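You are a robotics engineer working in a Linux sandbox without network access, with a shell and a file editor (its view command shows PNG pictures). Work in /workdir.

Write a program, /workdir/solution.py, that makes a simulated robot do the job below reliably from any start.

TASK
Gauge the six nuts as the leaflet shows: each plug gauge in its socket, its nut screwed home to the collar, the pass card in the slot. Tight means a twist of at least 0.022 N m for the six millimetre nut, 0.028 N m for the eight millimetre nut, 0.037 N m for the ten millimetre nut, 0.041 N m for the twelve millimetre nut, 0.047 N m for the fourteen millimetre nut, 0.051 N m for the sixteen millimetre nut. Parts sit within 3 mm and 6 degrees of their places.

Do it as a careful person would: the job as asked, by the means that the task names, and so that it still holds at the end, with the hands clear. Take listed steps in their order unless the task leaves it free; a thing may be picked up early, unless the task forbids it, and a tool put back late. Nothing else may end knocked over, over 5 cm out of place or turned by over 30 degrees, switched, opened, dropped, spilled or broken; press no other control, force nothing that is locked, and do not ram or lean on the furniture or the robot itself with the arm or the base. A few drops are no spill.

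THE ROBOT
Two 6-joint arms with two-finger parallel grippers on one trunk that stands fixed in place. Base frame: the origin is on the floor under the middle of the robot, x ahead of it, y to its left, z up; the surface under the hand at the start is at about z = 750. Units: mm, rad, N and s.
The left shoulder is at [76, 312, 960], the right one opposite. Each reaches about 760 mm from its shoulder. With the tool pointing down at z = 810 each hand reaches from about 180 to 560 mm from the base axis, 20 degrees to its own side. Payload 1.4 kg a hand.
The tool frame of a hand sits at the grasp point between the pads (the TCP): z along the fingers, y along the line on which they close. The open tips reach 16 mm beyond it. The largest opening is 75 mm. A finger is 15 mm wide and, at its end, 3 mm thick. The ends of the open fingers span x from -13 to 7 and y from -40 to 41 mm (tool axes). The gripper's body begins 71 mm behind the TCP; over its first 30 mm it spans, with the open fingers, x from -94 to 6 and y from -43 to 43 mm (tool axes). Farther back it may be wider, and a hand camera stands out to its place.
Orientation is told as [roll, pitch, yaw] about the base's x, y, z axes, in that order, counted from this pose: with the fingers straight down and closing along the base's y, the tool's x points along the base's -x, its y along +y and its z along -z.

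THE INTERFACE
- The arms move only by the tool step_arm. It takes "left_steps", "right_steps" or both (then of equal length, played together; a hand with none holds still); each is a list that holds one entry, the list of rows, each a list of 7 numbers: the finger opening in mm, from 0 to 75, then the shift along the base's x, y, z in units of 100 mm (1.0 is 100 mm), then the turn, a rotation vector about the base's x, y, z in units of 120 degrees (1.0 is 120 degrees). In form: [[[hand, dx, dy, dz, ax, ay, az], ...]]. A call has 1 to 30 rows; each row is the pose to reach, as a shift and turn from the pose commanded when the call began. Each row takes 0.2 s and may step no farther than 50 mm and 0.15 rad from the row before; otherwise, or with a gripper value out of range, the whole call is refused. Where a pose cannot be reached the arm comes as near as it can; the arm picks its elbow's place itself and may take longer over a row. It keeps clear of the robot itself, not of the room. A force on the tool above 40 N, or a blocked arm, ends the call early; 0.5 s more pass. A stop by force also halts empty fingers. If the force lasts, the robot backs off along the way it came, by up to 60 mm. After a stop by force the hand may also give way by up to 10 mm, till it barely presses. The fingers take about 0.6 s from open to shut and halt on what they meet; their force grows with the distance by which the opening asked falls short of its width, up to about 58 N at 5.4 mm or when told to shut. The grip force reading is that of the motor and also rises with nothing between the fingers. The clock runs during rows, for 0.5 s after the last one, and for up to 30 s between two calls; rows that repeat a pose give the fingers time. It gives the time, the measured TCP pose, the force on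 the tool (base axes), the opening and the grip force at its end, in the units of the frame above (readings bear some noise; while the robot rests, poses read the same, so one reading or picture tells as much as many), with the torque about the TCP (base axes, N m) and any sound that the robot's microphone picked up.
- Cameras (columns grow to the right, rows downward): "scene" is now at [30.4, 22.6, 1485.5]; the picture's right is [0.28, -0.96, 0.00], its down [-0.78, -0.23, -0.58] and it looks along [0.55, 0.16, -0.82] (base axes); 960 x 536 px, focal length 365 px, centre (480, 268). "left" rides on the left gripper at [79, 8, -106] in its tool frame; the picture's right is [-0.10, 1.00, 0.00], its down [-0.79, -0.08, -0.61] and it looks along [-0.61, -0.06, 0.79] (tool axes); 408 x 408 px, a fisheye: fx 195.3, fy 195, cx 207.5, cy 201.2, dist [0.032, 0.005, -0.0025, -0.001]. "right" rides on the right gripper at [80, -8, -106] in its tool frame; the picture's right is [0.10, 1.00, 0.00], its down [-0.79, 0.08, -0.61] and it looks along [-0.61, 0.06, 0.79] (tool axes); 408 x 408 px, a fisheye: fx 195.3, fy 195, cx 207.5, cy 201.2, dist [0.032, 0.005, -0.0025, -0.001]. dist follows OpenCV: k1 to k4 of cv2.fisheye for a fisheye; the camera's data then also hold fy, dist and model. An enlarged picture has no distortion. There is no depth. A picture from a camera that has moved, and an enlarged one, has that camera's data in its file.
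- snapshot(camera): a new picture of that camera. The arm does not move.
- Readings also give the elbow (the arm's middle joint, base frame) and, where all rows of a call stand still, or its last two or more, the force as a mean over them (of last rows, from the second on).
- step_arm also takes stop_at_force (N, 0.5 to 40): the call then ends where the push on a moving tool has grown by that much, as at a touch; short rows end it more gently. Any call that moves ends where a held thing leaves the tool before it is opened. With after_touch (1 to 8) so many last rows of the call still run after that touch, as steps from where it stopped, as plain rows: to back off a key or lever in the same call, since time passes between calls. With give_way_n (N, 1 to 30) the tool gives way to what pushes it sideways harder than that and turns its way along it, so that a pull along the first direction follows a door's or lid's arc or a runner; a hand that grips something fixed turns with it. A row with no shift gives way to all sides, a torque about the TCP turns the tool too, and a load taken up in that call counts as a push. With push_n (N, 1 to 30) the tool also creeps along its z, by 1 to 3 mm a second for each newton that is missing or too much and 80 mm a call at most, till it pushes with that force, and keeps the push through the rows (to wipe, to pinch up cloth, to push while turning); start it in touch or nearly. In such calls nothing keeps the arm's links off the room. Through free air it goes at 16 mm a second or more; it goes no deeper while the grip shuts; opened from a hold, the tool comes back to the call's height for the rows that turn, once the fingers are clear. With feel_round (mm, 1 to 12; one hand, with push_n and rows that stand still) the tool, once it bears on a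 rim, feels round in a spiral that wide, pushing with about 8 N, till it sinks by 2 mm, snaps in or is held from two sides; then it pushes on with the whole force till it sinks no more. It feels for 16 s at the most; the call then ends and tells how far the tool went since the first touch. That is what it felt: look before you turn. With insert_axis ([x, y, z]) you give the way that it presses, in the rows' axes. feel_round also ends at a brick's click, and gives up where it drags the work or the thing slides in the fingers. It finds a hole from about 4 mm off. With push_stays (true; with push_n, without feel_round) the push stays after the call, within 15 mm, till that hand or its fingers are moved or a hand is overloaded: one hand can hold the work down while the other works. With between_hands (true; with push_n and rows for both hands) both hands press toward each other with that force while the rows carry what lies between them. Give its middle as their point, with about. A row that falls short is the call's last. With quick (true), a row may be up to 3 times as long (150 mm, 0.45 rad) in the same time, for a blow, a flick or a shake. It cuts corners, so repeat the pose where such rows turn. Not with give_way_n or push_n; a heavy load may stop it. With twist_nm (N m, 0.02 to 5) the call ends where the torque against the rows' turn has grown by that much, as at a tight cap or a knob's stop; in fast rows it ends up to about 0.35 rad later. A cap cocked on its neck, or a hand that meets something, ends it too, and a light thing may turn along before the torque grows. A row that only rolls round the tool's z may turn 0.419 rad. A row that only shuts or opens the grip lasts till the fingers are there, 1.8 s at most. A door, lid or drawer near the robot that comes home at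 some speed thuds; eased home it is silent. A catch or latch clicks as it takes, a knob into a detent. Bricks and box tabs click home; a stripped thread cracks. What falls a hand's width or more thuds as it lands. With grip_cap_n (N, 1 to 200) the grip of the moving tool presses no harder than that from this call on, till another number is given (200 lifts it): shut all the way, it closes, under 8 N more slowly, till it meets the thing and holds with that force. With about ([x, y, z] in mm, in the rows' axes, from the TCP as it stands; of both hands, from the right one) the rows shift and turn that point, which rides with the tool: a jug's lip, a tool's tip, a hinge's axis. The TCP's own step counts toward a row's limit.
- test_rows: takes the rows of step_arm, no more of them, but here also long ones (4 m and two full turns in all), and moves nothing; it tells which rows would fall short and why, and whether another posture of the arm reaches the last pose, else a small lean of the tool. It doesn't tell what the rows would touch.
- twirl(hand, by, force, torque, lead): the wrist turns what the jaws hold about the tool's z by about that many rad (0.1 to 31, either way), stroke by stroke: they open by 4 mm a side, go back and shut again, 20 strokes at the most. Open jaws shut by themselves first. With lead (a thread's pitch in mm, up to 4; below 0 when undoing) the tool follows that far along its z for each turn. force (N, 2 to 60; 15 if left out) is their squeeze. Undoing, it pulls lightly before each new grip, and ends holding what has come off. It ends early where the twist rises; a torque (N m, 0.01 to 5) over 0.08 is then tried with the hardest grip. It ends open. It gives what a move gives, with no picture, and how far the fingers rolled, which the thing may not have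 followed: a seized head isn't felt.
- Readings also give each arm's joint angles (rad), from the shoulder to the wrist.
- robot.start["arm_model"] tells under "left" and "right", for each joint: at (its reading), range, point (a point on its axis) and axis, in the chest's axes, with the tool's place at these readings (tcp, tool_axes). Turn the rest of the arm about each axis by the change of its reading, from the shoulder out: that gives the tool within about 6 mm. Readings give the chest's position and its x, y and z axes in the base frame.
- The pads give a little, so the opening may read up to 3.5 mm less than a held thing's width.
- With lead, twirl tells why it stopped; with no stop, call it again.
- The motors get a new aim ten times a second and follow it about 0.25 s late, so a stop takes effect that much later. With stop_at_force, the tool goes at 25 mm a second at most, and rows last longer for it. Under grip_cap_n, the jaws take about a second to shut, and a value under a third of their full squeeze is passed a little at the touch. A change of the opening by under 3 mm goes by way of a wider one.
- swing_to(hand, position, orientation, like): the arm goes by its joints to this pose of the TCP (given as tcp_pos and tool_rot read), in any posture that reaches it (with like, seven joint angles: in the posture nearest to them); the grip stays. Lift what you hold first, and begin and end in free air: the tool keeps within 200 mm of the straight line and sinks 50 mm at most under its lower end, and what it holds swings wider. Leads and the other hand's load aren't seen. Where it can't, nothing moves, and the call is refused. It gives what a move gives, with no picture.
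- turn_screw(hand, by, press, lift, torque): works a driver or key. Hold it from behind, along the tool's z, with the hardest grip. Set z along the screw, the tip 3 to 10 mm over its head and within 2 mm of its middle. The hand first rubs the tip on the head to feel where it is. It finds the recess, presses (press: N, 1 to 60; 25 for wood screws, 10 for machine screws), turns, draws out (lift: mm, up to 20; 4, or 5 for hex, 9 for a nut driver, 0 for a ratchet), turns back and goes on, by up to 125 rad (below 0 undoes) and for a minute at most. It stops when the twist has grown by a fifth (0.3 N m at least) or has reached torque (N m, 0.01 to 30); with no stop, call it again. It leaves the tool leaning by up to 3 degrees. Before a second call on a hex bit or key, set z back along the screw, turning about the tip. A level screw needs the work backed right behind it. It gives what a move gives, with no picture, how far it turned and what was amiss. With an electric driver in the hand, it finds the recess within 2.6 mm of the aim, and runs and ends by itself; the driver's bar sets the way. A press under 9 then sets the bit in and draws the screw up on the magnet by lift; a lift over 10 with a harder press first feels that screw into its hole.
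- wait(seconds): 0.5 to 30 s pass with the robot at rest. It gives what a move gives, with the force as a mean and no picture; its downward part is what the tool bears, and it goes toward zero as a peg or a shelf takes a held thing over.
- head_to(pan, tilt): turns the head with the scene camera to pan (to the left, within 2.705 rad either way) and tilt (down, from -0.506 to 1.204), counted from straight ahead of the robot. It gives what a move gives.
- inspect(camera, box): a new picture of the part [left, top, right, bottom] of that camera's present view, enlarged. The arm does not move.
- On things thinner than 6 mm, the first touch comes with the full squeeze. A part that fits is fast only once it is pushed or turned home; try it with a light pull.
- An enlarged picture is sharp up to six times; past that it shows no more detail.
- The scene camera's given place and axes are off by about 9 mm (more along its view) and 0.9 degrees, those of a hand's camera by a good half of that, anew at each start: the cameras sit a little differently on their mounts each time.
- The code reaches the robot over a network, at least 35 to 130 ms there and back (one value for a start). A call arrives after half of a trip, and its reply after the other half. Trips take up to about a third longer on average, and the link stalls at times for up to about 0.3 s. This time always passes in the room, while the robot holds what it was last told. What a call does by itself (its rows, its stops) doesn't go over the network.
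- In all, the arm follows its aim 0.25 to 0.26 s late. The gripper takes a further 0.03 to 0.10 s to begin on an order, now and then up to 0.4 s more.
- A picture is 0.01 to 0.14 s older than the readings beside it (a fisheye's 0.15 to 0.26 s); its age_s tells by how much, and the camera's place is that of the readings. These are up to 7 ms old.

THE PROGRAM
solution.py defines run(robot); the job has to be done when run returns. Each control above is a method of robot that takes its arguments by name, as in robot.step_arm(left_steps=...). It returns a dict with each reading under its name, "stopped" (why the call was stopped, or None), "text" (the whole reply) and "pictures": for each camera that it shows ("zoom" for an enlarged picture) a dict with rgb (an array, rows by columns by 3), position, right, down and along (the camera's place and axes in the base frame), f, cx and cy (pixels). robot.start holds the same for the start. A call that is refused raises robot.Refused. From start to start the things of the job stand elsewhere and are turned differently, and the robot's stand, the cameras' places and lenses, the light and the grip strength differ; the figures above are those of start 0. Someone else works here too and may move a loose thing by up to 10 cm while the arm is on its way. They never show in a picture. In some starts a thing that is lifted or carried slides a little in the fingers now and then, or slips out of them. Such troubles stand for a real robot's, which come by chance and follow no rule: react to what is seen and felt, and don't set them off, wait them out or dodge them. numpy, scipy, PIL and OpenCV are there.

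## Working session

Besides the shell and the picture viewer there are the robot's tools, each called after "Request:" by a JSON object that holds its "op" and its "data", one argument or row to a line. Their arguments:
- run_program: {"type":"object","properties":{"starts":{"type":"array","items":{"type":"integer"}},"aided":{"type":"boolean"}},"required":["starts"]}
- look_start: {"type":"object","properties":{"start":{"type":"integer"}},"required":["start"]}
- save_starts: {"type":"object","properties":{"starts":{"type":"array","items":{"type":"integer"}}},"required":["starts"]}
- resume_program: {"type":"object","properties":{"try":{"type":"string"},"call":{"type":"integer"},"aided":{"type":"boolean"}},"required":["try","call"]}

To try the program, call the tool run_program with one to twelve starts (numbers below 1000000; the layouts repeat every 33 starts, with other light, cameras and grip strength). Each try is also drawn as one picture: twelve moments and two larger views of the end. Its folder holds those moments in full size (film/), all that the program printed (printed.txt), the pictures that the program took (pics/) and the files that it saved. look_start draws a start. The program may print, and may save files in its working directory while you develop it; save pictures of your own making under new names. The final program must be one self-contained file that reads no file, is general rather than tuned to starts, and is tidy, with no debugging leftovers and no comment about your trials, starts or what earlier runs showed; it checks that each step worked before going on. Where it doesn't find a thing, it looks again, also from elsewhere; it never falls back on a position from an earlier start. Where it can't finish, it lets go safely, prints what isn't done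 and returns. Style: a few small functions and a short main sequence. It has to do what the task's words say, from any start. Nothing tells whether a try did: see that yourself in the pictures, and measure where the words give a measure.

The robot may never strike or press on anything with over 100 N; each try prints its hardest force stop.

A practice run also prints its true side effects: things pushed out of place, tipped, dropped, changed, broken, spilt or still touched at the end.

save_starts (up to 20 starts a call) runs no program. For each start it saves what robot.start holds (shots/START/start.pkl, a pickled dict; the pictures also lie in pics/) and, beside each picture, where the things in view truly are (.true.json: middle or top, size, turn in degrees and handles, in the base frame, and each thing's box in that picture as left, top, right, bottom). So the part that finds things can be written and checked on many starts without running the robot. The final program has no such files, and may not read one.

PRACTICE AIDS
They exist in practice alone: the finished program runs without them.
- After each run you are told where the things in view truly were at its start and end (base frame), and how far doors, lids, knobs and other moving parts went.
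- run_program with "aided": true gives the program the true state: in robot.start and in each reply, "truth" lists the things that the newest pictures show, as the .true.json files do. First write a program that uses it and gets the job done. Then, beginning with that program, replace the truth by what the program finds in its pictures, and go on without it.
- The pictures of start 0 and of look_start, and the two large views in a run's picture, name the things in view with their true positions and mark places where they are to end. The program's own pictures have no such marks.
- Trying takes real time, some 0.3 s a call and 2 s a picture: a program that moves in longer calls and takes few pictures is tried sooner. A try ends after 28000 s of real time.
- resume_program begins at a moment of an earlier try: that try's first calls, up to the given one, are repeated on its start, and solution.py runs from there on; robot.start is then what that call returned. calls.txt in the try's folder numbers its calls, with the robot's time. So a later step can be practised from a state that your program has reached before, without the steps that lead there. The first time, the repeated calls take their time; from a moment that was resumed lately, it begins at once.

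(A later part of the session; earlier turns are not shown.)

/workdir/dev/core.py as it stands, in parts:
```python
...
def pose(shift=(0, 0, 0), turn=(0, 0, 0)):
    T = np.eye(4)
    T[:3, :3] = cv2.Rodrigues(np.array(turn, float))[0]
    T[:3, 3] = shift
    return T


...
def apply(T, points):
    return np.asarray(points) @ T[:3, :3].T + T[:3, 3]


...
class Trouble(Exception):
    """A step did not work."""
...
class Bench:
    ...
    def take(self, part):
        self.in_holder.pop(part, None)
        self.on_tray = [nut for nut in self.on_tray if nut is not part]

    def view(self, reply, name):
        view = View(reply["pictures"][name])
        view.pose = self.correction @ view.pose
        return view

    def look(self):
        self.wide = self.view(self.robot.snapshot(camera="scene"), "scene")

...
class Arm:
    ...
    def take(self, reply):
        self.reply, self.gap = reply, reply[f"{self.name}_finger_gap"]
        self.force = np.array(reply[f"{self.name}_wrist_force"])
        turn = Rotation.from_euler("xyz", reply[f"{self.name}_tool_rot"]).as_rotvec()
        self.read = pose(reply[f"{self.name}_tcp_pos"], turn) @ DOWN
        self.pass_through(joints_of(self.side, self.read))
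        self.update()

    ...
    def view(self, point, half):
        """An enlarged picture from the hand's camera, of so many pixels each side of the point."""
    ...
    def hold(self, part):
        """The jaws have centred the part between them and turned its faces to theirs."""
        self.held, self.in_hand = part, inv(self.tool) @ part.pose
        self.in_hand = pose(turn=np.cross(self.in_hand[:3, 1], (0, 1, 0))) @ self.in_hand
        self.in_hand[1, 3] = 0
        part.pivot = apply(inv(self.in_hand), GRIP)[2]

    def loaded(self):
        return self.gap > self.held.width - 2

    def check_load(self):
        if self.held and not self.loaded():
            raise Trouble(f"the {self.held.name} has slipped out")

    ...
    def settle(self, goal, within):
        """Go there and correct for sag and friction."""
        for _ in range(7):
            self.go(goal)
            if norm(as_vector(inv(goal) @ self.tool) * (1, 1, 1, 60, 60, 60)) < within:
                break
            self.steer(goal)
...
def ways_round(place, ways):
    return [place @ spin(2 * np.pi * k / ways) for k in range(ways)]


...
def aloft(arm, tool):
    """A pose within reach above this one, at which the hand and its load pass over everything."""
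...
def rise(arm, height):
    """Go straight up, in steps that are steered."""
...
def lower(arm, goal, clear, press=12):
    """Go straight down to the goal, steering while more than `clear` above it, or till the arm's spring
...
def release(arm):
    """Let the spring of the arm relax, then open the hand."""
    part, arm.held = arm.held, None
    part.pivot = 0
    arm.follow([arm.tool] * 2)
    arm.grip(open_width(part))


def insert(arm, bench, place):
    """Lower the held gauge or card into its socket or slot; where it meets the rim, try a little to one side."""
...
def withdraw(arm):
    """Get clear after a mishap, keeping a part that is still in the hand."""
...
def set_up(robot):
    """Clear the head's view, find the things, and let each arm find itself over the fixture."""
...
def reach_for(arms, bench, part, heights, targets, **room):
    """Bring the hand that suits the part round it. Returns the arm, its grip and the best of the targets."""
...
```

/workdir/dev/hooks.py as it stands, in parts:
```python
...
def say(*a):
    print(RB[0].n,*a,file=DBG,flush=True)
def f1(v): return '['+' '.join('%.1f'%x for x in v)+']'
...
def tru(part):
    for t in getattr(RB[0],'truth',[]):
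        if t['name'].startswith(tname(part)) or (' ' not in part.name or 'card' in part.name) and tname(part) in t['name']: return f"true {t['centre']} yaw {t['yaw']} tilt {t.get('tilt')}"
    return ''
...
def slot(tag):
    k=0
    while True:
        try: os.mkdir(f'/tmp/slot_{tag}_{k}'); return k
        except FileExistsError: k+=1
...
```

```bash
cd /workdir; cat > solution.py <<'E'
import sys; sys.path.insert(0,'/workdir/dev')
from hooks import *
def cycle(arms,bench,part,heights,force):
    home=part.pose
    arm,grip,_=core.reach_for(arms,bench,part,heights,ways_round(home,part.ways))
    for k in range(4):
        arm.grip(0,force); start=arm.tool
        if abs(arm.gap-part.width)>1.5: raise Trouble('no grip')
        arm.hold(part); RB[0].lifts+=1
        core.rise(arm,35 if part in bench.in_holder else 15); arm.check_load()
        top=aloft(arm,arm.tool)
        arm.go(top,pose((0,-60*arm.side,0))@top,top); arm.check_load()
        arm.view(part.pose[:3,3],60); say('   top',part.name,f1(apply(part.pose,(0,0,part.length/2))),tru(part))
        arm.settle(up(30 if part in bench.in_holder else 12)@start,1.5)
        core.lower(arm,start,22 if part in bench.in_holder else 2,6)
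        core.release(arm); part.pose=home
        arm.settle(start,1.5)
    core.rise(arm,30)
@session
def run(rb):
    k=slot('b%d'%(rb.start['right_tcp_pos'][0]*10)); rb.lifts=0
    PICS[0]=False
    bench,arms=core.set_up(rb)
    if k==0: jobs=[(bench.gauges[s],(46,),60) for s in (16,14,12,10,8,6)]+[(bench.card,(50,),60)]
    else: jobs=[(n,(max(.6*n.length,15),),60) for n in bench.nuts.values()]
    for part,*a in jobs:
        try: cycle(arms,bench,part,*a)
        except Trouble as e:
            z=[round(a.tool[2,3]) for a in arms if not a.parked]
            for arm in arms: 
                if arm.held and not arm.loaded(): arm.held=None
                core.withdraw(arm)
            bench.look(); print(part.name,'lift',rb.lifts,str(e)[:70],z,tru(part))
            if any(a.held for a in arms): break
            bench.take(part); part.pose=None
    print('mode',k,'lifts',rb.lifts)
E
```

```text
(no output)
```

Request:
{"op": "run_program", "data": {
  "starts": [138,139,108,137,165,166,138,139],
  "aided": true
}}

```text
start 138: the program ran to its end; ended at 985 s after 759 calls; force stops 0; side effects: none; picture: runs/018_start138/film.png
truly, at the start (base frame, mm): white plug gauge middle [551.0, 44.0, 793.0], turned -101.0 degrees; yellow plug gauge middle [443.0, 65.0, 794.0], turned -101.0 degrees; red plug gauge middle [497.0, 54.0, 795.0], turned -101.0 degrees; green plug gauge middle [562.0, 99.0, 795.0], turned -101.0 degrees; blue plug gauge middle [454.0, 120.0, 796.0], turned -101.0 degrees; purple plug gauge middle [508.0, 109.0, 796.0], turned -101.0 degrees; green pass card middle [397.0, 102.0, 787.0], turned -101.0 degrees; six millimetre nut middle [438.0, -411.0, 762.0], turned 105.0 degrees; eight millimetre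 nut middle [518.0, -382.0, 765.0], turned -126.0 degrees; ten millimetre nut middle [563.0, -415.0, 768.0], turned -126.0 degrees; twelve millimetre nut middle [446.0, -359.0, 771.0], turned -61.0 degrees; fourteen millimetre nut middle [488.0, -424.0, 774.0], turned -126.0 degrees; sixteen millimetre nut middle [532.0, -457.0, 777.0], turned -126.0 degrees; first off tray middle [503.0, -403.0, 758.0], turned -126.0 degrees; small open cardboard box middle [553.0, -693.0, 867.0], turned 90.0 degrees; wooden gauge holder middle [478.0, 86.0, 763.0], turned -101.0 degrees
truly, at the end (base frame, mm): white plug gauge middle [552.0, 43.0, 793.0], turned -101.0 degrees; yellow plug gauge middle [443.0, 64.0, 794.0], turned -103.0 degrees; red plug gauge middle [498.0, 54.0, 795.0], turned -101.0 degrees; green plug gauge middle [609.0, 230.0, 758.0], turned -110.0 degrees; blue plug gauge middle [434.0, 91.0, 785.0], turned -29.0 degrees; purple plug gauge middle [507.0, 108.0, 796.0], turned -102.0 degrees; green pass card middle [395.0, 93.0, 797.0], turned -101.0 degrees; six millimetre nut middle [438.0, -411.0, 762.0], turned 105.0 degrees; eight millimetre nut middle [518.0, -382.0, 765.0], turned -126.0 degrees; ten millimetre nut middle [563.0, -415.0, 768.0], turned -126.0 degrees; twelve millimetre nut middle [446.0, -359.0, 771.0], turned -61.0 degrees; fourteen millimetre nut middle [488.0, -424.0, 774.0], turned -126.0 degrees; sixteen millimetre nut middle [532.0, -457.0, 777.0], turned -126.0 degrees; wooden gauge holder middle [478.0, 86.0, 763.0], turned -101.0 degrees
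M14 gauge lift 7 no grip [813] true [436.0, 90.0, 785.0] yaw -25.0 tilt 90
M12 gauge lift 8 no grip [809] true [609.0, 230.0, 758.0] yaw -110.0 tilt 90
mode 0 lifts 24
calls 759 real 1241

start 139: the program ran to its end; ended at 857 s after 707 calls; force stops 0; side effects: none; picture: runs/018_start139/film.png
truly, at the start (base frame, mm): white plug gauge middle [479.0, 129.0, 793.0], turned -87.0 degrees; yellow plug gauge middle [369.0, 123.0, 794.0], turned -87.0 degrees; red plug gauge middle [424.0, 126.0, 795.0], turned -87.0 degrees; green plug gauge middle [476.0, 185.0, 795.0], turned -87.0 degrees; blue plug gauge middle [366.0, 179.0, 796.0], turned -87.0 degrees; purple plug gauge middle [421.0, 182.0, 796.0], turned -87.0 degrees; green pass card middle [315.0, 148.0, 787.0], turned -87.0 degrees; six millimetre nut middle [375.0, -290.0, 762.0], turned 27.0 degrees; eight millimetre nut middle [479.0, -262.0, 765.0], turned -92.0 degrees; ten millimetre nut middle [511.0, -256.0, 768.0], turned -95.0 degrees; twelve millimetre nut middle [415.0, -233.0, 771.0], turned -69.0 degrees; fourteen millimetre nut middle [412.0, -291.0, 774.0], turned -94.0 degrees; sixteen millimetre nut middle [506.0, -308.0, 777.0], turned -95.0 degrees; small open cardboard box middle [503.0, -593.0, 867.0], turned 90.0 degrees; first off tray middle [454.0, -278.0, 758.0], turned -95.0 degrees; wooden gauge holder middle [397.0, 153.0, 763.0], turned -87.0 degrees
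truly, at the end (base frame, mm): white plug gauge middle [478.0, 129.0, 793.0], turned -86.0 degrees; yellow plug gauge middle [368.0, 123.0, 794.0], turned -88.0 degrees; red plug gauge middle [423.0, 126.0, 795.0], turned -85.0 degrees; green plug gauge middle [476.0, 183.0, 795.0], turned -87.0 degrees; blue plug gauge middle [366.0, 179.0, 796.0], turned -88.0 degrees; purple plug gauge middle [391.0, 193.0, 786.0], turned -111.0 degrees; green pass card middle [315.0, 148.0, 787.0], turned -87.0 degrees; six millimetre nut middle [375.0, -290.0, 762.0], turned 27.0 degrees; eight millimetre nut middle [479.0, -262.0, 765.0], turned -92.0 degrees; ten millimetre nut middle [511.0, -256.0, 768.0], turned -95.0 degrees; twelve millimetre nut middle [415.0, -233.0, 771.0], turned -69.0 degrees; fourteen millimetre nut middle [412.0, -291.0, 774.0], turned -94.0 degrees; sixteen millimetre nut middle [506.0, -308.0, 777.0], turned -95.0 degrees; small open cardboard box middle [503.0, -593.0, 867.0], turned 90.0 degrees; first off tray middle [454.0, -278.0, 758.0], turned -95.0 degrees; wooden gauge holder middle [397.0, 153.0, 763.0], turned -87.0 degrees
pass card lift 24 the holder is not where it was [854] true [315.0, 148.0, 787.0] yaw -87.0 tilt 0
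mode 0 lifts 24
calls 707 real 1136

start 108: the program ran to its end; ended at 865 s after 716 calls; force stops 0; side effects: fo card is still touched; picture: runs/018_start108/film.png
truly, at the start (base frame, mm): white plug gauge middle [594.0, 161.0, 793.0], turned -120.0 degrees; yellow plug gauge middle [499.0, 216.0, 794.0], turned -120.0 degrees; red plug gauge middle [547.0, 189.0, 795.0], turned -120.0 degrees; green plug gauge middle [622.0, 209.0, 795.0], turned -120.0 degrees; blue plug gauge middle [527.0, 265.0, 796.0], turned -120.0 degrees; purple plug gauge middle [575.0, 237.0, 796.0], turned -120.0 degrees; green pass card middle [468.0, 267.0, 787.0], turned -120.0 degrees; six millimetre nut middle [420.0, -234.0, 762.0], turned -100.0 degrees; eight millimetre nut middle [483.0, -193.0, 765.0], turned -100.0 degrees; ten millimetre nut middle [537.0, -203.0, 768.0], turned -100.0 degrees; twelve millimetre nut middle [416.0, -181.0, 771.0], turned 129.0 degrees; fourteen millimetre nut middle [474.0, -244.0, 774.0], turned -100.0 degrees; sixteen millimetre nut middle [544.0, -249.0, 777.0], turned 18.0 degrees; small open cardboard box middle [553.0, -543.0, 867.0], turned 90.0 degrees; first off tray middle [478.0, -219.0, 758.0], turned -100.0 degrees; wooden gauge holder middle [539.0, 225.0, 763.0], turned -120.0 degrees
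truly, at the end (base frame, mm): white plug gauge middle [595.0, 161.0, 793.0], turned -122.0 degrees; yellow plug gauge middle [491.0, 216.0, 799.0], turned -101.0 degrees; red plug gauge middle [547.0, 189.0, 795.0], turned -120.0 degrees; green plug gauge middle [621.0, 208.0, 795.0], turned -121.0 degrees; blue plug gauge middle [528.0, 265.0, 796.0], turned -121.0 degrees; purple plug gauge middle [575.0, 238.0, 796.0], turned -121.0 degrees; green pass card middle [468.0, 268.0, 807.0], turned -121.0 degrees; six millimetre nut middle [420.0, -234.0, 762.0], turned -100.0 degrees; eight millimetre nut middle [483.0, -193.0, 765.0], turned -100.0 degrees; ten millimetre nut middle [537.0, -203.0, 768.0], turned -100.0 degrees; twelve millimetre nut middle [416.0, -181.0, 771.0], turned 129.0 degrees; fourteen millimetre nut middle [474.0, -244.0, 774.0], turned -100.0 degrees; sixteen millimetre nut middle [544.0, -249.0, 777.0], turned 18.0 degrees; wooden gauge holder middle [539.0, 225.0, 763.0], turned -120.0 degrees; leaflet middle [787.0, 32.0, 883.0], turned -88.0 degrees; small open cardboard box middle [553.0, -543.0, 867.0], turned 90.0 degrees
M14 gauge lift 5 the M14 gauge has slipped out [842] true [528.0, 265.0, 796.0] yaw -121.0 tilt 0
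M8 gauge lift 15 no grip [809] true [489.0, 217.0, 801.0] yaw -101.0 tilt 19
mode 0 lifts 23
calls 716 real 1115

start 137: the program ran to its end; ended at 809 s after 639 calls; force stops 0; side effects: none; picture: runs/018_start137/film.png
truly, at the start (base frame, mm): white plug gauge middle [547.0, 146.0, 793.0], turned -67.0 degrees; yellow plug gauge middle [445.0, 103.0, 794.0], turned -67.0 degrees; red plug gauge middle [496.0, 124.0, 795.0], turned -67.0 degrees; green plug gauge middle [525.0, 197.0, 795.0], turned -67.0 degrees; blue plug gauge middle [424.0, 155.0, 796.0], turned -67.0 degrees; purple plug gauge middle [474.0, 176.0, 796.0], turned -67.0 degrees; green pass card middle [387.0, 109.0, 787.0], turned -67.0 degrees; six millimetre nut middle [455.0, -305.0, 762.0], turned -100.0 degrees; eight millimetre nut middle [503.0, -270.0, 765.0], turned -98.0 degrees; ten millimetre nut middle [533.0, -267.0, 768.0], turned -9.0 degrees; twelve millimetre nut middle [450.0, -250.0, 771.0], turned 27.0 degrees; fourteen millimetre nut middle [509.0, -314.0, 774.0], turned -100.0 degrees; sixteen millimetre nut middle [564.0, -324.0, 777.0], turned -100.0 degrees; small open cardboard box middle [553.0, -593.0, 867.0], turned 90.0 degrees; first off tray middle [514.0, -289.0, 758.0], turned -100.0 degrees; wooden gauge holder middle [462.0, 140.0, 763.0], turned -67.0 degrees
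truly, at the end (base frame, mm): white plug gauge middle [546.0, 146.0, 793.0], turned -76.0 degrees; yellow plug gauge middle [446.0, 103.0, 794.0], turned -67.0 degrees; red plug gauge middle [497.0, 124.0, 795.0], turned -67.0 degrees; green plug gauge middle [508.0, 252.0, 758.0], turned 86.0 degrees; blue plug gauge middle [411.0, 127.0, 785.0], turned -11.0 degrees; purple plug gauge middle [475.0, 174.0, 796.0], turned -67.0 degrees; green pass card middle [386.0, 106.0, 787.0], turned -67.0 degrees; six millimetre nut middle [455.0, -305.0, 762.0], turned -100.0 degrees; eight millimetre nut middle [503.0, -270.0, 765.0], turned -98.0 degrees; ten millimetre nut middle [533.0, -267.0, 768.0], turned -9.0 degrees; twelve millimetre nut middle [450.0, -250.0, 771.0], turned 27.0 degrees; fourteen millimetre nut middle [509.0, -314.0, 774.0], turned -100.0 degrees; sixteen millimetre nut middle [564.0, -324.0, 777.0], turned -100.0 degrees; small open cardboard box middle [553.0, -593.0, 867.0], turned 90.0 degrees; first off tray middle [514.0, -289.0, 758.0], turned -100.0 degrees
M14 gauge lift 6 no grip [808] true [414.0, 140.0, 803.0] yaw -53.0 tilt 33
M12 gauge lift 7 no grip [810] true [509.0, 205.0, 802.0] yaw -86.0 tilt 33
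pass card lift 19 no grip [832] true [386.0, 106.0, 787.0] yaw -67.0 tilt 5
mode 0 lifts 19
calls 639 real 990

start 165: the program ran to its end; ended at 974 s after 809 calls; force stops 0; side effects: none; picture: runs/018_start165/film.png
truly, at the start (base frame, mm): white plug gauge middle [509.0, 216.0, 793.0], turned -70.0 degrees; yellow plug gauge middle [406.0, 179.0, 794.0], turned -70.0 degrees; red plug gauge middle [458.0, 198.0, 795.0], turned -70.0 degrees; green plug gauge middle [490.0, 269.0, 795.0], turned -70.0 degrees; blue plug gauge middle [387.0, 232.0, 796.0], turned -70.0 degrees; purple plug gauge middle [438.0, 250.0, 796.0], turned -70.0 degrees; green pass card middle [347.0, 188.0, 787.0], turned -70.0 degrees; six millimetre nut middle [450.0, -294.0, 762.0], turned 41.0 degrees; eight millimetre nut middle [506.0, -230.0, 765.0], turned -105.0 degrees; ten millimetre nut middle [539.0, -240.0, 768.0], turned -87.0 degrees; twelve millimetre nut middle [429.0, -245.0, 771.0], turned -87.0 degrees; fourteen millimetre nut middle [494.0, -279.0, 774.0], turned -77.0 degrees; sixteen millimetre nut middle [541.0, -292.0, 777.0], turned -87.0 degrees; small open cardboard box middle [503.0, -543.0, 867.0], turned 90.0 degrees; first off tray middle [485.0, -269.0, 758.0], turned -87.0 degrees; wooden gauge holder middle [425.0, 215.0, 763.0], turned -70.0 degrees
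truly, at the end (base frame, mm): white plug gauge middle [509.0, 216.0, 793.0], turned -69.0 degrees; yellow plug gauge middle [407.0, 178.0, 794.0], turned -70.0 degrees; red plug gauge middle [427.0, 215.0, 783.0], turned 89.0 degrees; green plug gauge middle [491.0, 269.0, 795.0], turned -72.0 degrees; blue plug gauge middle [388.0, 231.0, 796.0], turned -68.0 degrees; purple plug gauge middle [440.0, 250.0, 796.0], turned -84.0 degrees; green pass card middle [348.0, 186.0, 787.0], turned -71.0 degrees; six millimetre nut middle [450.0, -294.0, 762.0], turned 41.0 degrees; eight millimetre nut middle [506.0, -230.0, 765.0], turned -105.0 degrees; ten millimetre nut middle [539.0, -240.0, 768.0], turned -87.0 degrees; twelve millimetre nut middle [429.0, -245.0, 771.0], turned -87.0 degrees; fourteen millimetre nut middle [494.0, -279.0, 774.0], turned -77.0 degrees; sixteen millimetre nut middle [541.0, -292.0, 777.0], turned -87.0 degrees; wooden gauge holder middle [425.0, 215.0, 763.0], turned -70.0 degrees; small open cardboard box middle [503.0, -543.0, 867.0], turned 90.0 degrees; leaflet middle [718.0, 47.0, 883.0], turned -94.0 degrees
mode 0 lifts 28
calls 809 real 1235

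start 166: the program ran to its end; ended at 1000 s after 826 calls; force stops 0; side effects: none; picture: runs/018_start166/film.png
truly, at the start (base frame, mm): white plug gauge middle [471.0, 25.0, 793.0], turned -75.0 degrees; yellow plug gauge middle [365.0, -3.0, 794.0], turned -75.0 degrees; red plug gauge middle [418.0, 11.0, 795.0], turned -75.0 degrees; green plug gauge middle [457.0, 80.0, 795.0], turned -75.0 degrees; blue plug gauge middle [350.0, 51.0, 796.0], turned -75.0 degrees; purple plug gauge middle [404.0, 65.0, 796.0], turned -75.0 degrees; green pass card middle [307.0, 11.0, 787.0], turned -75.0 degrees; six millimetre nut middle [356.0, -481.0, 762.0], turned -135.0 degrees; eight millimetre nut middle [403.0, -368.0, 765.0], turned -177.0 degrees; ten millimetre nut middle [452.0, -361.0, 768.0], turned 85.0 degrees; twelve millimetre nut middle [342.0, -411.0, 771.0], turned -64.0 degrees; fourteen millimetre nut middle [414.0, -434.0, 774.0], turned -64.0 degrees; sixteen millimetre nut middle [460.0, -409.0, 777.0], turned 33.0 degrees; first off tray middle [403.0, -410.0, 758.0], turned -64.0 degrees; wooden gauge holder middle [387.0, 32.0, 763.0], turned -75.0 degrees
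truly, at the end (base frame, mm): white plug gauge middle [471.0, 25.0, 793.0], turned -75.0 degrees; yellow plug gauge middle [365.0, -2.0, 794.0], turned -73.0 degrees; red plug gauge middle [418.0, 12.0, 795.0], turned -74.0 degrees; green plug gauge middle [457.0, 81.0, 795.0], turned -75.0 degrees; blue plug gauge middle [351.0, 51.0, 796.0], turned -74.0 degrees; purple plug gauge middle [404.0, 67.0, 796.0], turned -76.0 degrees; green pass card middle [304.0, 32.0, 793.0], turned -162.0 degrees; six millimetre nut middle [356.0, -481.0, 762.0], turned -135.0 degrees; eight millimetre nut middle [403.0, -368.0, 765.0], turned -177.0 degrees; ten millimetre nut middle [452.0, -361.0, 768.0], turned 85.0 degrees; twelve millimetre nut middle [342.0, -411.0, 771.0], turned -64.0 degrees; fourteen millimetre nut middle [414.0, -434.0, 774.0], turned -64.0 degrees; sixteen millimetre nut middle [460.0, -409.0, 777.0], turned 33.0 degrees; wooden gauge holder middle [387.0, 32.0, 763.0], turned -75.0 degrees; first off tray middle [403.0, -410.0, 758.0], turned -64.0 degrees; leaflet middle [686.0, -51.0, 883.0], turned -91.0 degrees
mode 0 lifts 28
calls 826 real 1264
```

```bash
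cd /workdir; ls; ls dev; cat dev/build.sh; wc -l dev/p*.py dev/core.py; cat solution.py
```

```text
dev
pics
runs
shots
solution.py
start0
__pycache__
arm0.py
build.sh
core.py
dev.py
dims.pkl
dims.py
dims2.py
ed.py
fing0.py
fing1.py
fix0.py
fix6.pkl
fix6.py
fric0.py
fric1.py
g.pkl
hooks.py
kin0.py
kin1.py
kin2.py
mont.py
ortho0.py
p1_geom.py
p2_models.py
p3_vision.py
p4_survey.py
p5_arm.py
p6_plan.py
p7_work.py
p8_nuts.py
p9_main.py
t_cal.py
t_card.py
t_lay.py
t_mc.py
t_pic.py
t_plan.py
t_rest.py
t_sur.py
t_wide.py
tools.py
util.py
vis0.py
vm.py
#!/bin/bash
cd /workdir/dev; cat p[0-9]*_*.py > core.py
    62 dev/p1_geom.py
   138 dev/p2_models.py
   150 dev/p3_vision.py
   176 dev/p4_survey.py
   199 dev/p5_arm.py
   104 dev/p6_plan.py
   175 dev/p7_work.py
   102 dev/p8_nuts.py
    75 dev/p9_main.py
  1181 dev/core.py
  2362 total
import sys; sys.path.insert(0,'/workdir/dev')
from hooks import *
def cycle(arms,bench,part,heights,force):
    home=part.pose
    arm,grip,_=core.reach_for(arms,bench,part,heights,ways_round(home,part.ways))
    for k in range(4):
        arm.grip(0,force); start=arm.tool
        if abs(arm.gap-part.width)>1.5: raise Trouble('no grip')
        arm.hold(part); RB[0].lifts+=1
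        core.rise(arm,35 if part in bench.in_holder else 15); arm.check_load()
        top=aloft(arm,arm.tool)
        arm.go(top,pose((0,-60*arm.side,0))@top,top); arm.check_load()
        arm.view(part.pose[:3,3],60); say('   top',part.name,f1(apply(part.pose,(0,0,part.length/2))),tru(part))
        arm.settle(up(30 if part in bench.in_holder else 12)@start,1.5)
        core.lower(arm,start,22 if part in bench.in_holder else 2,6)
        core.release(arm); part.pose=home
        arm.settle(start,1.5)
    core.rise(arm,30)
@session
def run(rb):
    k=slot('b%d'%(rb.start['right_tcp_pos'][0]*10)); rb.lifts=0
    PICS[0]=False
    bench,arms=core.set_up(rb)
    if k==0: jobs=[(bench.gauges[s],(46,),60) for s in (16,14,12,10,8,6)]+[(bench.card,(50,),60)]
    else: jobs=[(n,(max(.6*n.length,15),),60) for n in bench.nuts.values()]
    for part,*a in jobs:
        try: cycle(arms,bench,part,*a)
        except Trouble as e:
            z=[round(a.tool[2,3]) for a in arms if not a.parked]
            for arm in arms: 
                if arm.held and not arm.loaded(): arm.held=None
                core.withdraw(arm)
            bench.look(); print(part.name,'lift',rb.lifts,str(e)[:70],z,tru(part))
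            if any(a.held for a in arms): break
            bench.take(part); part.pose=None
    print('mode',k,'lifts',rb.lifts)
```

```bash
cd /workdir/dev; cat p1_geom.py p2_models.py p3_vision.py
```

```text
import cv2
import numpy as np
from numpy.linalg import inv, norm
from scipy.spatial import ConvexHull
from scipy.spatial.transform import Rotation

DEG = np.pi / 180
RANDOM = np.random.default_rng(0)


# ---------------------------------------------------------------- poses (4 x 4, mm)

def pose(shift=(0, 0, 0), turn=(0, 0, 0)):
    T = np.eye(4)
    T[:3, :3] = cv2.Rodrigues(np.array(turn, float))[0]
    T[:3, 3] = shift
    return T


def nudge(x):
    return pose(x[:3], x[3:6])


def as_vector(T):
    return np.r_[T[:3, 3], Rotation.from_matrix(T[:3, :3]).as_rotvec()]


def apply(T, points):
    return np.asarray(points) @ T[:3, :3].T + T[:3, 3]


def unit(v):
    return v / np.maximum(norm(v, axis=-1, keepdims=True), 1e-9)


def up(height):
    return pose((0, 0, height))


def spin(angle):
    return pose(turn=(0, 0, angle))


def heading_of(T):
    return np.arctan2(T[1, 0], T[0, 0])


def wrap(angle, period=2 * np.pi):
    return (angle + period / 2) % period - period / 2


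def solve(misfit, start, spread, tolerance, rounds=3):
    """Robust least squares; the unknowns are expected within `spread` of zero."""
    x = np.array(start, float)
    for _ in range(rounds):
        r = misfit(x)
        J = np.stack([(misfit(x + 1e-4 * e) - r) / 1e-4 for e in np.eye(len(x))], 1)
        weighted = J.T / (1 + (r / tolerance) ** 2)
        x -= np.linalg.solve(weighted @ J + np.diag(spread ** -2.0), weighted @ r + x / spread ** 2)
    return x


# ---------------------------------------------------------------- shapes of the things

TABLE = 750.0
SIZES = (6, 8, 10, 12, 14, 16)
PITCH = dict(zip(SIZES, (1.0, 1.25, 1.5, 1.75, 2.0, 2.0)))
NUT_FLATS = dict(zip(SIZES, (10, 13, 17, 19, 22, 24)))
SOCKETS = dict(zip(SIZES, [(u, v) for v in (-22, 38) for u in (-80, -25, 30)]))
SLOT = (82.2, 8)
HOLES = dict(zip(SIZES, ((28, 80), (28, -30), (28, 25), (-28, 80), (-28, -30), (-28, 25))))
CARD_HOLE = (0, -82)
FIXTURE_TOP, SOCKET_FLOOR, HOLDER_TOP, HOLE_FLOOR, TRAY_FLOOR = 32.0, 7.0, 26.0, 6.0, 3.0
HEX_LENGTH, COLLAR_TOP = 60.0, 68.0


class Body:
    """Edges (point, direction, radius of rounding) to look for, and convex solids that hide and block."""
    pivot = 0  # the height about which it tilts

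    def __init__(self, name, edges, solids, width=0, ways=6, skin=.15):
        self.name, self.edges, self.pose = name, np.vstack(edges), None
        self.skin = skin  # edges that lie no deeper than this in its own solids are in sight
        self.width, self.ways = width, ways  # across the faces to grip, and how many such faces there are
        self.planes = [np.unique(ConvexHull(s).equations.round(4), axis=0) for s in solids]
        self.corners = np.vstack(solids)
        self.length = self.corners[:, 2].max()

    def outline(self, eye):
        point, along, radius = self.edges[:, :3], self.edges[:, 3:6], self.edges[:, 6:]
        bulge = radius * unit(np.cross(along, apply(inv(self.pose), eye) - point))
        sharp = bulge[:, 2] > -2.5  # the underside of a rounded rim fades into its shadow
        return (point + bulge)[sharp], along[sharp]


def ngon(radius, z, count=12, at=(0, 0)):
    angle = np.arange(count) * 2 * np.pi / count
    return np.c_[at[0] + radius * np.cos(angle), at[1] + radius * np.sin(angle), np.full(count, z)]


def hexagon(flats, z, at=(0, 0)):
    return ngon(flats / 3 ** .5, z, 6, at)


def rectangle(width, length, z, at=(0, 0)):
    return np.array([(at[0] + u * width / 2, at[1] + v * length / 2, z)
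                     for u, v in ((-1, -1), (1, -1), (1, 1), (-1, 1))])


def lines(starts, ends, count, trim=.15, radius=0):
    starts, ends = np.array(starts, float), np.array(ends, float)
    share = np.linspace(trim, 1 - trim, count)[:, None, None]
    points = (starts + share * (ends - starts)).reshape(-1, 3)
    return np.c_[points, np.tile(unit(ends - starts), (count, 1)), np.full(len(points), radius)]


def loop(corners, count, trim=.15, radius=0):
    return lines(corners, np.roll(corners, -1, 0), count, trim, radius)


def circle(radius, z, count=20, at=(0, 0)):
    points = ngon(radius, z, count, at)
    return np.c_[points, unit(np.cross((0, 0, 1), points - (*at, z))), np.zeros(count)]


def barrel(radius, low, high, count):
    return np.vstack([lines([(0, 0, low)], [(0, 0, high)], count, .2, r) for r in (radius, -radius)])


def prism(base, height):
    return np.vstack([base, base + (0, 0, height)])


def make_fixture():
    z = FIXTURE_TOP
    edges = [loop(rectangle(219.2, 129.2, z), 30, .03), loop(rectangle(38, 7.5, z, SLOT), 4, .25)]
    for size, (u, v) in SOCKETS.items():
        edges += [loop(hexagon(size + 8.45, z, (u, v)), 3, .25), loop(rectangle(30, 13, z, (u, v - 23.9)), 5)]
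    return Body("fixture", edges, [prism(rectangle(220, 130, 0), z)])


def make_holder():
    z = HOLDER_TOP
    edges = [loop(rectangle(109.4, 219.4, z), 40, .03)]
    edges += [circle((size + 5) / 3 ** .5 + 1.5, z, 16, at) for size, at in HOLES.items()]
    return Body("holder", edges, [prism(rectangle(110, 220, 0), z)])


def make_tray():
    rim = 7.5
    arcs = [centre + np.roll(ngon(13, 0, 16), 8 - 4 * k, 0)[:5] for k, centre in enumerate(rectangle(106.4, 166.4, 9.6))]
    edges = [lines(arc[:-1], arc[1:], 2, .25, rim) for arc in arcs]
    edges.append(lines([arc[-1] for arc in arcs], [arc[0] for arc in arcs[1:] + arcs[:1]], 40, .02, rim))
    rings = np.array([rectangle(width, width + 60, z) for width, z in ((104, 3), (124, 16), (145, 16), (145, 3))])
    walls = [rings[:, [k - 1, k]].reshape(-1, 3) for k in range(4)]
    return Body("tray", edges, [prism(rectangle(120, 180, 0), TRAY_FLOOR), *walls], skin=20)


def gauge_length(size):
    return COLLAR_TOP + 2 + 5 * PITCH[size]


def make_gauge(size):
    flats, top = size + 5, gauge_length(size)
    hexed, collar, wide, thread = HEX_LENGTH, COLLAR_TOP, size / 2 + 1.7, size / 2 - .23
    tip = .48 * PITCH[size]
    edges = [lines(hexagon(flats, 0), hexagon(flats, hexed), 14, .05), loop(hexagon(flats, .5), 4, .25),
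             barrel(wide, hexed, collar, 5), barrel(thread, collar, top - tip, 4),
             circle(wide, hexed), circle(wide, collar), circle(thread - tip, top)]
    solids = [prism(hexagon(flats, 0), hexed), prism(ngon(wide, hexed), collar - hexed),
              np.vstack([ngon(thread, collar), ngon(thread, top - tip), ngon(thread - tip, top)])]
    return Body(f"M{size} gauge", edges, solids, flats)


def make_nut(size):
    flats, length = NUT_FLATS[size], 3 * size
    cut = .06 * flats
    face = flats / 2 - .23
    edges = [lines(hexagon(flats, cut), hexagon(flats, length - cut), 12, .08),
             circle(face, 0, 30), circle(face, length, 30), circle(size * .51, length, 24)]
    solid = np.vstack([ngon(face, 0), hexagon(flats, cut), hexagon(flats, length - cut), ngon(face, length)])
    return Body(f"M{size} nut", edges, [solid], flats)


def make_card():
    foot, top = rectangle(34, 4, 0), rectangle(34, 4, 62)
    return Body("pass card", [lines(foot, top, 14, .05), loop(foot, 8), loop(top, 8)], [np.vstack([foot, top])], 4, 2)


def make_finger(side):
    """One finger in the tool's frame, with the hand shut."""
    flip = (1, side, 1)
    starts = np.array([(-2.8, .1, 17.6), (-17, 0, 2.8), (5.9, 3.7, 10), (6.2, 7.5, -11.9), (5, .2, 16.2)]) * flip
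    ends = np.array([(-17, 0, 2.8), (-52.8, 2.4, -37.2), (6.2, 7.5, -11.9), (6.8, 25.2, -55.7), (5, 3, 17.4)]) * flip
    edges = [lines([a], [b], count, .1) for a, b, count in zip(starts, ends, (5, 14, 10, 12, 4))]
    tip, waist, root = (np.array([(x, y, z) for x in (back, 6.5) for y in (0, thick)]) * flip
                        for back, thick, z in ((-1, 3, 16), (-29, 7.5, -12), (-83, 31, -71)))
    return Body("finger", edges, [np.vstack([tip, waist]), np.vstack([waist, root])], skin=20)


# ---------------------------------------------------------------- fitting shapes to pictures

class View:
    """One undistorted picture. Its `pose` is where the camera is believed to be."""

    def __init__(self, picture):
        self.pose = pose(picture["position"])
        axes = np.array([picture["right"], picture["down"], picture["along"]]).T
        self.pose[:3, :3] = Rotation.from_matrix(axes).as_matrix()
        self.focal, self.centre = picture["f"], np.array([picture["cx"], picture["cy"]]) - .5
        self.image = cv2.GaussianBlur(np.float32(picture["rgb"]), (0, 0), .7)
        self.size = np.array(self.image.shape[1::-1])

    def project(self, points):
        return points[..., :2] / np.maximum(points[..., 2:], 1) * self.focal + self.centre

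    def pixels(self, points):
        return self.project(apply(inv(self.pose), points))

    def colours(self, pixels):
        pixels = np.float32(pixels)
        return cv2.remap(self.image, pixels[..., 0], pixels[..., 1], cv2.INTER_LINEAR, borderMode=cv2.BORDER_REPLICATE)

    def inside(self, pixels, margin=3):
        return ((pixels > margin) & (pixels < self.size - 1 - margin)).all(-1)

    def nearest_edges(self, pixels, normals, reach):
        """How far along each normal the likeliest edge lies, and its contrast."""
        steps = np.arange(-reach - 2, reach + 2.1, .5)
        rays = pixels[:, None] + steps[:, None] * normals[:, None]
        profile = sum(self.colours(rays + k * normals[:, None, ::-1] * (-1, 1)) for k in (-1.2, 0, 1.2)) / 3
        slope, steps = norm(profile[:, 4:] - profile[:, :-4], axis=2) / 2, steps[3:-3]
        before, here, after = slope[:, :-2], slope[:, 1:-1], slope[:, 2:]
        merit = (here >= before) * (here > after) * here / (here + 15) * np.exp(-.85 * (steps / reach) ** 2)
        best = np.arange(len(pixels)), merit.argmax(1)
        between = .25 * (before - after)[best] / np.minimum((before + after - 2 * here)[best], -1e-6)
        found = merit[best] > 0
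        return np.where(found, steps[best[1]] + between, 0), found * here[best]

    def edge_maps(self, blur):
        """For eight directions, how near each pixel is to an edge that faces that way."""
        gx, gy = (cv2.Sobel(self.image, cv2.CV_32F, *order) / 8 for order in ((1, 0), (0, 1)))
        xx, xy, yy = (gx * gx).sum(2), (gx * gy).sum(2), (gy * gy).sum(2)
        disc = cv2.getStructuringElement(cv2.MORPH_ELLIPSE, (2 * int(blur) + 1,) * 2)
        maps = []
        for c, s in np.float32([(np.cos(a), np.sin(a)) for a in np.arange(8) * np.pi / 8]):
            power = xx * c * c + 2 * xy * c * s + yy * s * s
            strength = (power / (xx + yy + 1e-3)) ** 4 * power / (power + 25)
            maps.append(cv2.GaussianBlur(cv2.dilate(strength, disc), (0, 0), blur))
        return np.array(maps) - np.mean(maps, 0)


def hidden(points, eye, body, margin):
    """Which sight lines pass through the body, grown by the margin."""
    to_body = inv(body.pose)
    points, eye = apply(to_body, points), apply(to_body, eye)
    blocked = np.zeros(len(points), bool)
    for planes in body.planes:
        start = points @ planes[:, :3].T + planes[:, 3] - margin
        rate = (eye - points) @ planes[:, :3].T + 1e-9
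        enter = np.where(rate < 0, -start / rate, 0).max(1).clip(0)
        blocked |= enter < np.where(rate > 0, -start / rate, 1).min(1).clip(None, 1)
    return blocked


def visible_edges(view, body, others, margin=0):
    """Pairs of neighbouring points on the body's edges in sight, in the body's frame."""
    eye = view.pose[:3, 3]
    local, along = body.outline(eye)
    points = apply(body.pose, local)
    keep = view.inside(view.pixels(points), 3 - margin) & (apply(inv(view.pose), points)[:, 2] > 30)
    keep[keep] = ~hidden(points[keep], eye, body, -body.skin)
    for other in others:
        if other is not body and other.pose is not None:
            keep[keep] = ~hidden(points[keep], eye, other, -.3 if other.name in ("holder", "tray", "fixture") else 1)
    return local[keep], local[keep] + .1 * along[keep]


def match_edges(view, body, others, reach):
    """The body's edge points in sight, with the pixel, normal and weight of the edge found for each."""
    local, ahead = visible_edges(view, body, others)
    if not len(local):
        return local, np.zeros((0, 2)), np.zeros((0, 2)), np.zeros(0)
    pixels = view.pixels(apply(body.pose, local))
    normals = unit(view.pixels(apply(body.pose, ahead)) - pixels)[:, ::-1] * (1, -1)
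    offset, contrast = view.nearest_edges(pixels, normals, reach)
    return local, pixels + offset[:, None] * normals, normals, (contrast > 2) * contrast / (contrast + 8)


def align(views, loose, others, camera=None, reaches=(10, 6, 4, 2.5, 2)):
    """Move the camera (within the spread `camera`) and the bodies in `loose` ({body: spread, or None
    to hold it}) till their edges lie on those in the views, which were all taken from one place."""
    spreads = {key: np.array(s, float) for key, s in [("camera", camera), *loose.items()] if s is not None}
    free = {key: np.flatnonzero(s) for key, s in spreads.items()}
    origin = {"camera": views[0].pose, **{body: body.pose for body in loose}}
    spread = np.concatenate([spreads[key][free[key]] for key in free])
    turned = {view: inv(view.pose) @ views[0].pose for view in views}

    def poses(x):
        moved, used = dict(origin), 0
        for key, index in free.items():
            step = np.zeros(6)
            step[index], used = x[used:used + len(index)], used + len(index)
            pivot = getattr(key, "pivot", 0)
            moved[key] = origin[key] @ up(pivot) @ nudge(step) @ up(-pivot)
        return moved

    def misfit(x):
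        moved = poses(x)
        to_camera = inv(moved["camera"])
        return np.concatenate([weight * ((view.project(apply(turned[view] @ to_camera @ moved[body], local)) - found)
                                         * normals).sum(1) for view, body, (local, found, normals, weight) in matches])

    x = np.zeros(len(spread))
    for reach in reaches:
        matches = [(view, body, match_edges(view, body, others, reach)) for view in views for body in loose]
        x = solve(misfit, x, spread, reach / 4)
        moved = poses(x)
        for view in views:
            view.pose = moved["camera"] @ inv(turned[view])
        for body in loose:
            body.pose = moved[body]


def agreement(views, body, others):
    """The share of the body's edge points in sight that lie on an edge, and their number."""
    hits = []
    for view in views:
        local, found, _, weight = match_edges(view, body, others, 3)
        hits += list((norm(view.pixels(apply(body.pose, local)) - found, axis=1) < 1.2) & (weight > 0))
    return sum(hits) / max(len(hits), 1), len(hits)


def search(view, bodies, others, centre, spread, blurs=(8, 5, 3, 2)):
    """The rigid move of the bodies, about the frame `centre`, that lays most of their edges on the view's."""
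    pairs = [[apply(inv(centre) @ body.pose, p) for p in visible_edges(view, body, others, 40)] for body in bodies]
    points, ahead = (np.vstack(p) for p in zip(*pairs))
    chosen = RANDOM.permutation(len(points))[:200]
    to_camera, moves = inv(view.pose) @ centre, np.zeros((1, 6))
    for blur, scale, count in zip(blurs, (1, .3, .12, .05), (4000, 2000, 1500, 1000)):
        moves = moves[RANDOM.integers(len(moves), size=count)] + RANDOM.normal(size=(count, 6)) * spread * scale
        turns = (to_camera[:3, :3] @ Rotation.from_rotvec(moves[:, 3:]).as_matrix()).transpose(0, 2, 1)
        a, b = (view.project(p[chosen] @ turns + apply(to_camera, moves[:, None, :3])) for p in (points, ahead))
        facing = np.round(np.arctan2(a[..., 0] - b[..., 0], b[..., 1] - a[..., 1]) * 8 / np.pi).astype(int) % 8
        column, row = np.clip(np.round(a), 0, view.size - 1).astype(int).transpose(2, 0, 1)
        score = (view.edge_maps(blur)[facing, row, column] * view.inside(a, 0)).sum(1)
        moves = moves[np.argsort(-score)[:30]]
    return centre @ nudge(moves[0]) @ inv(centre)
```

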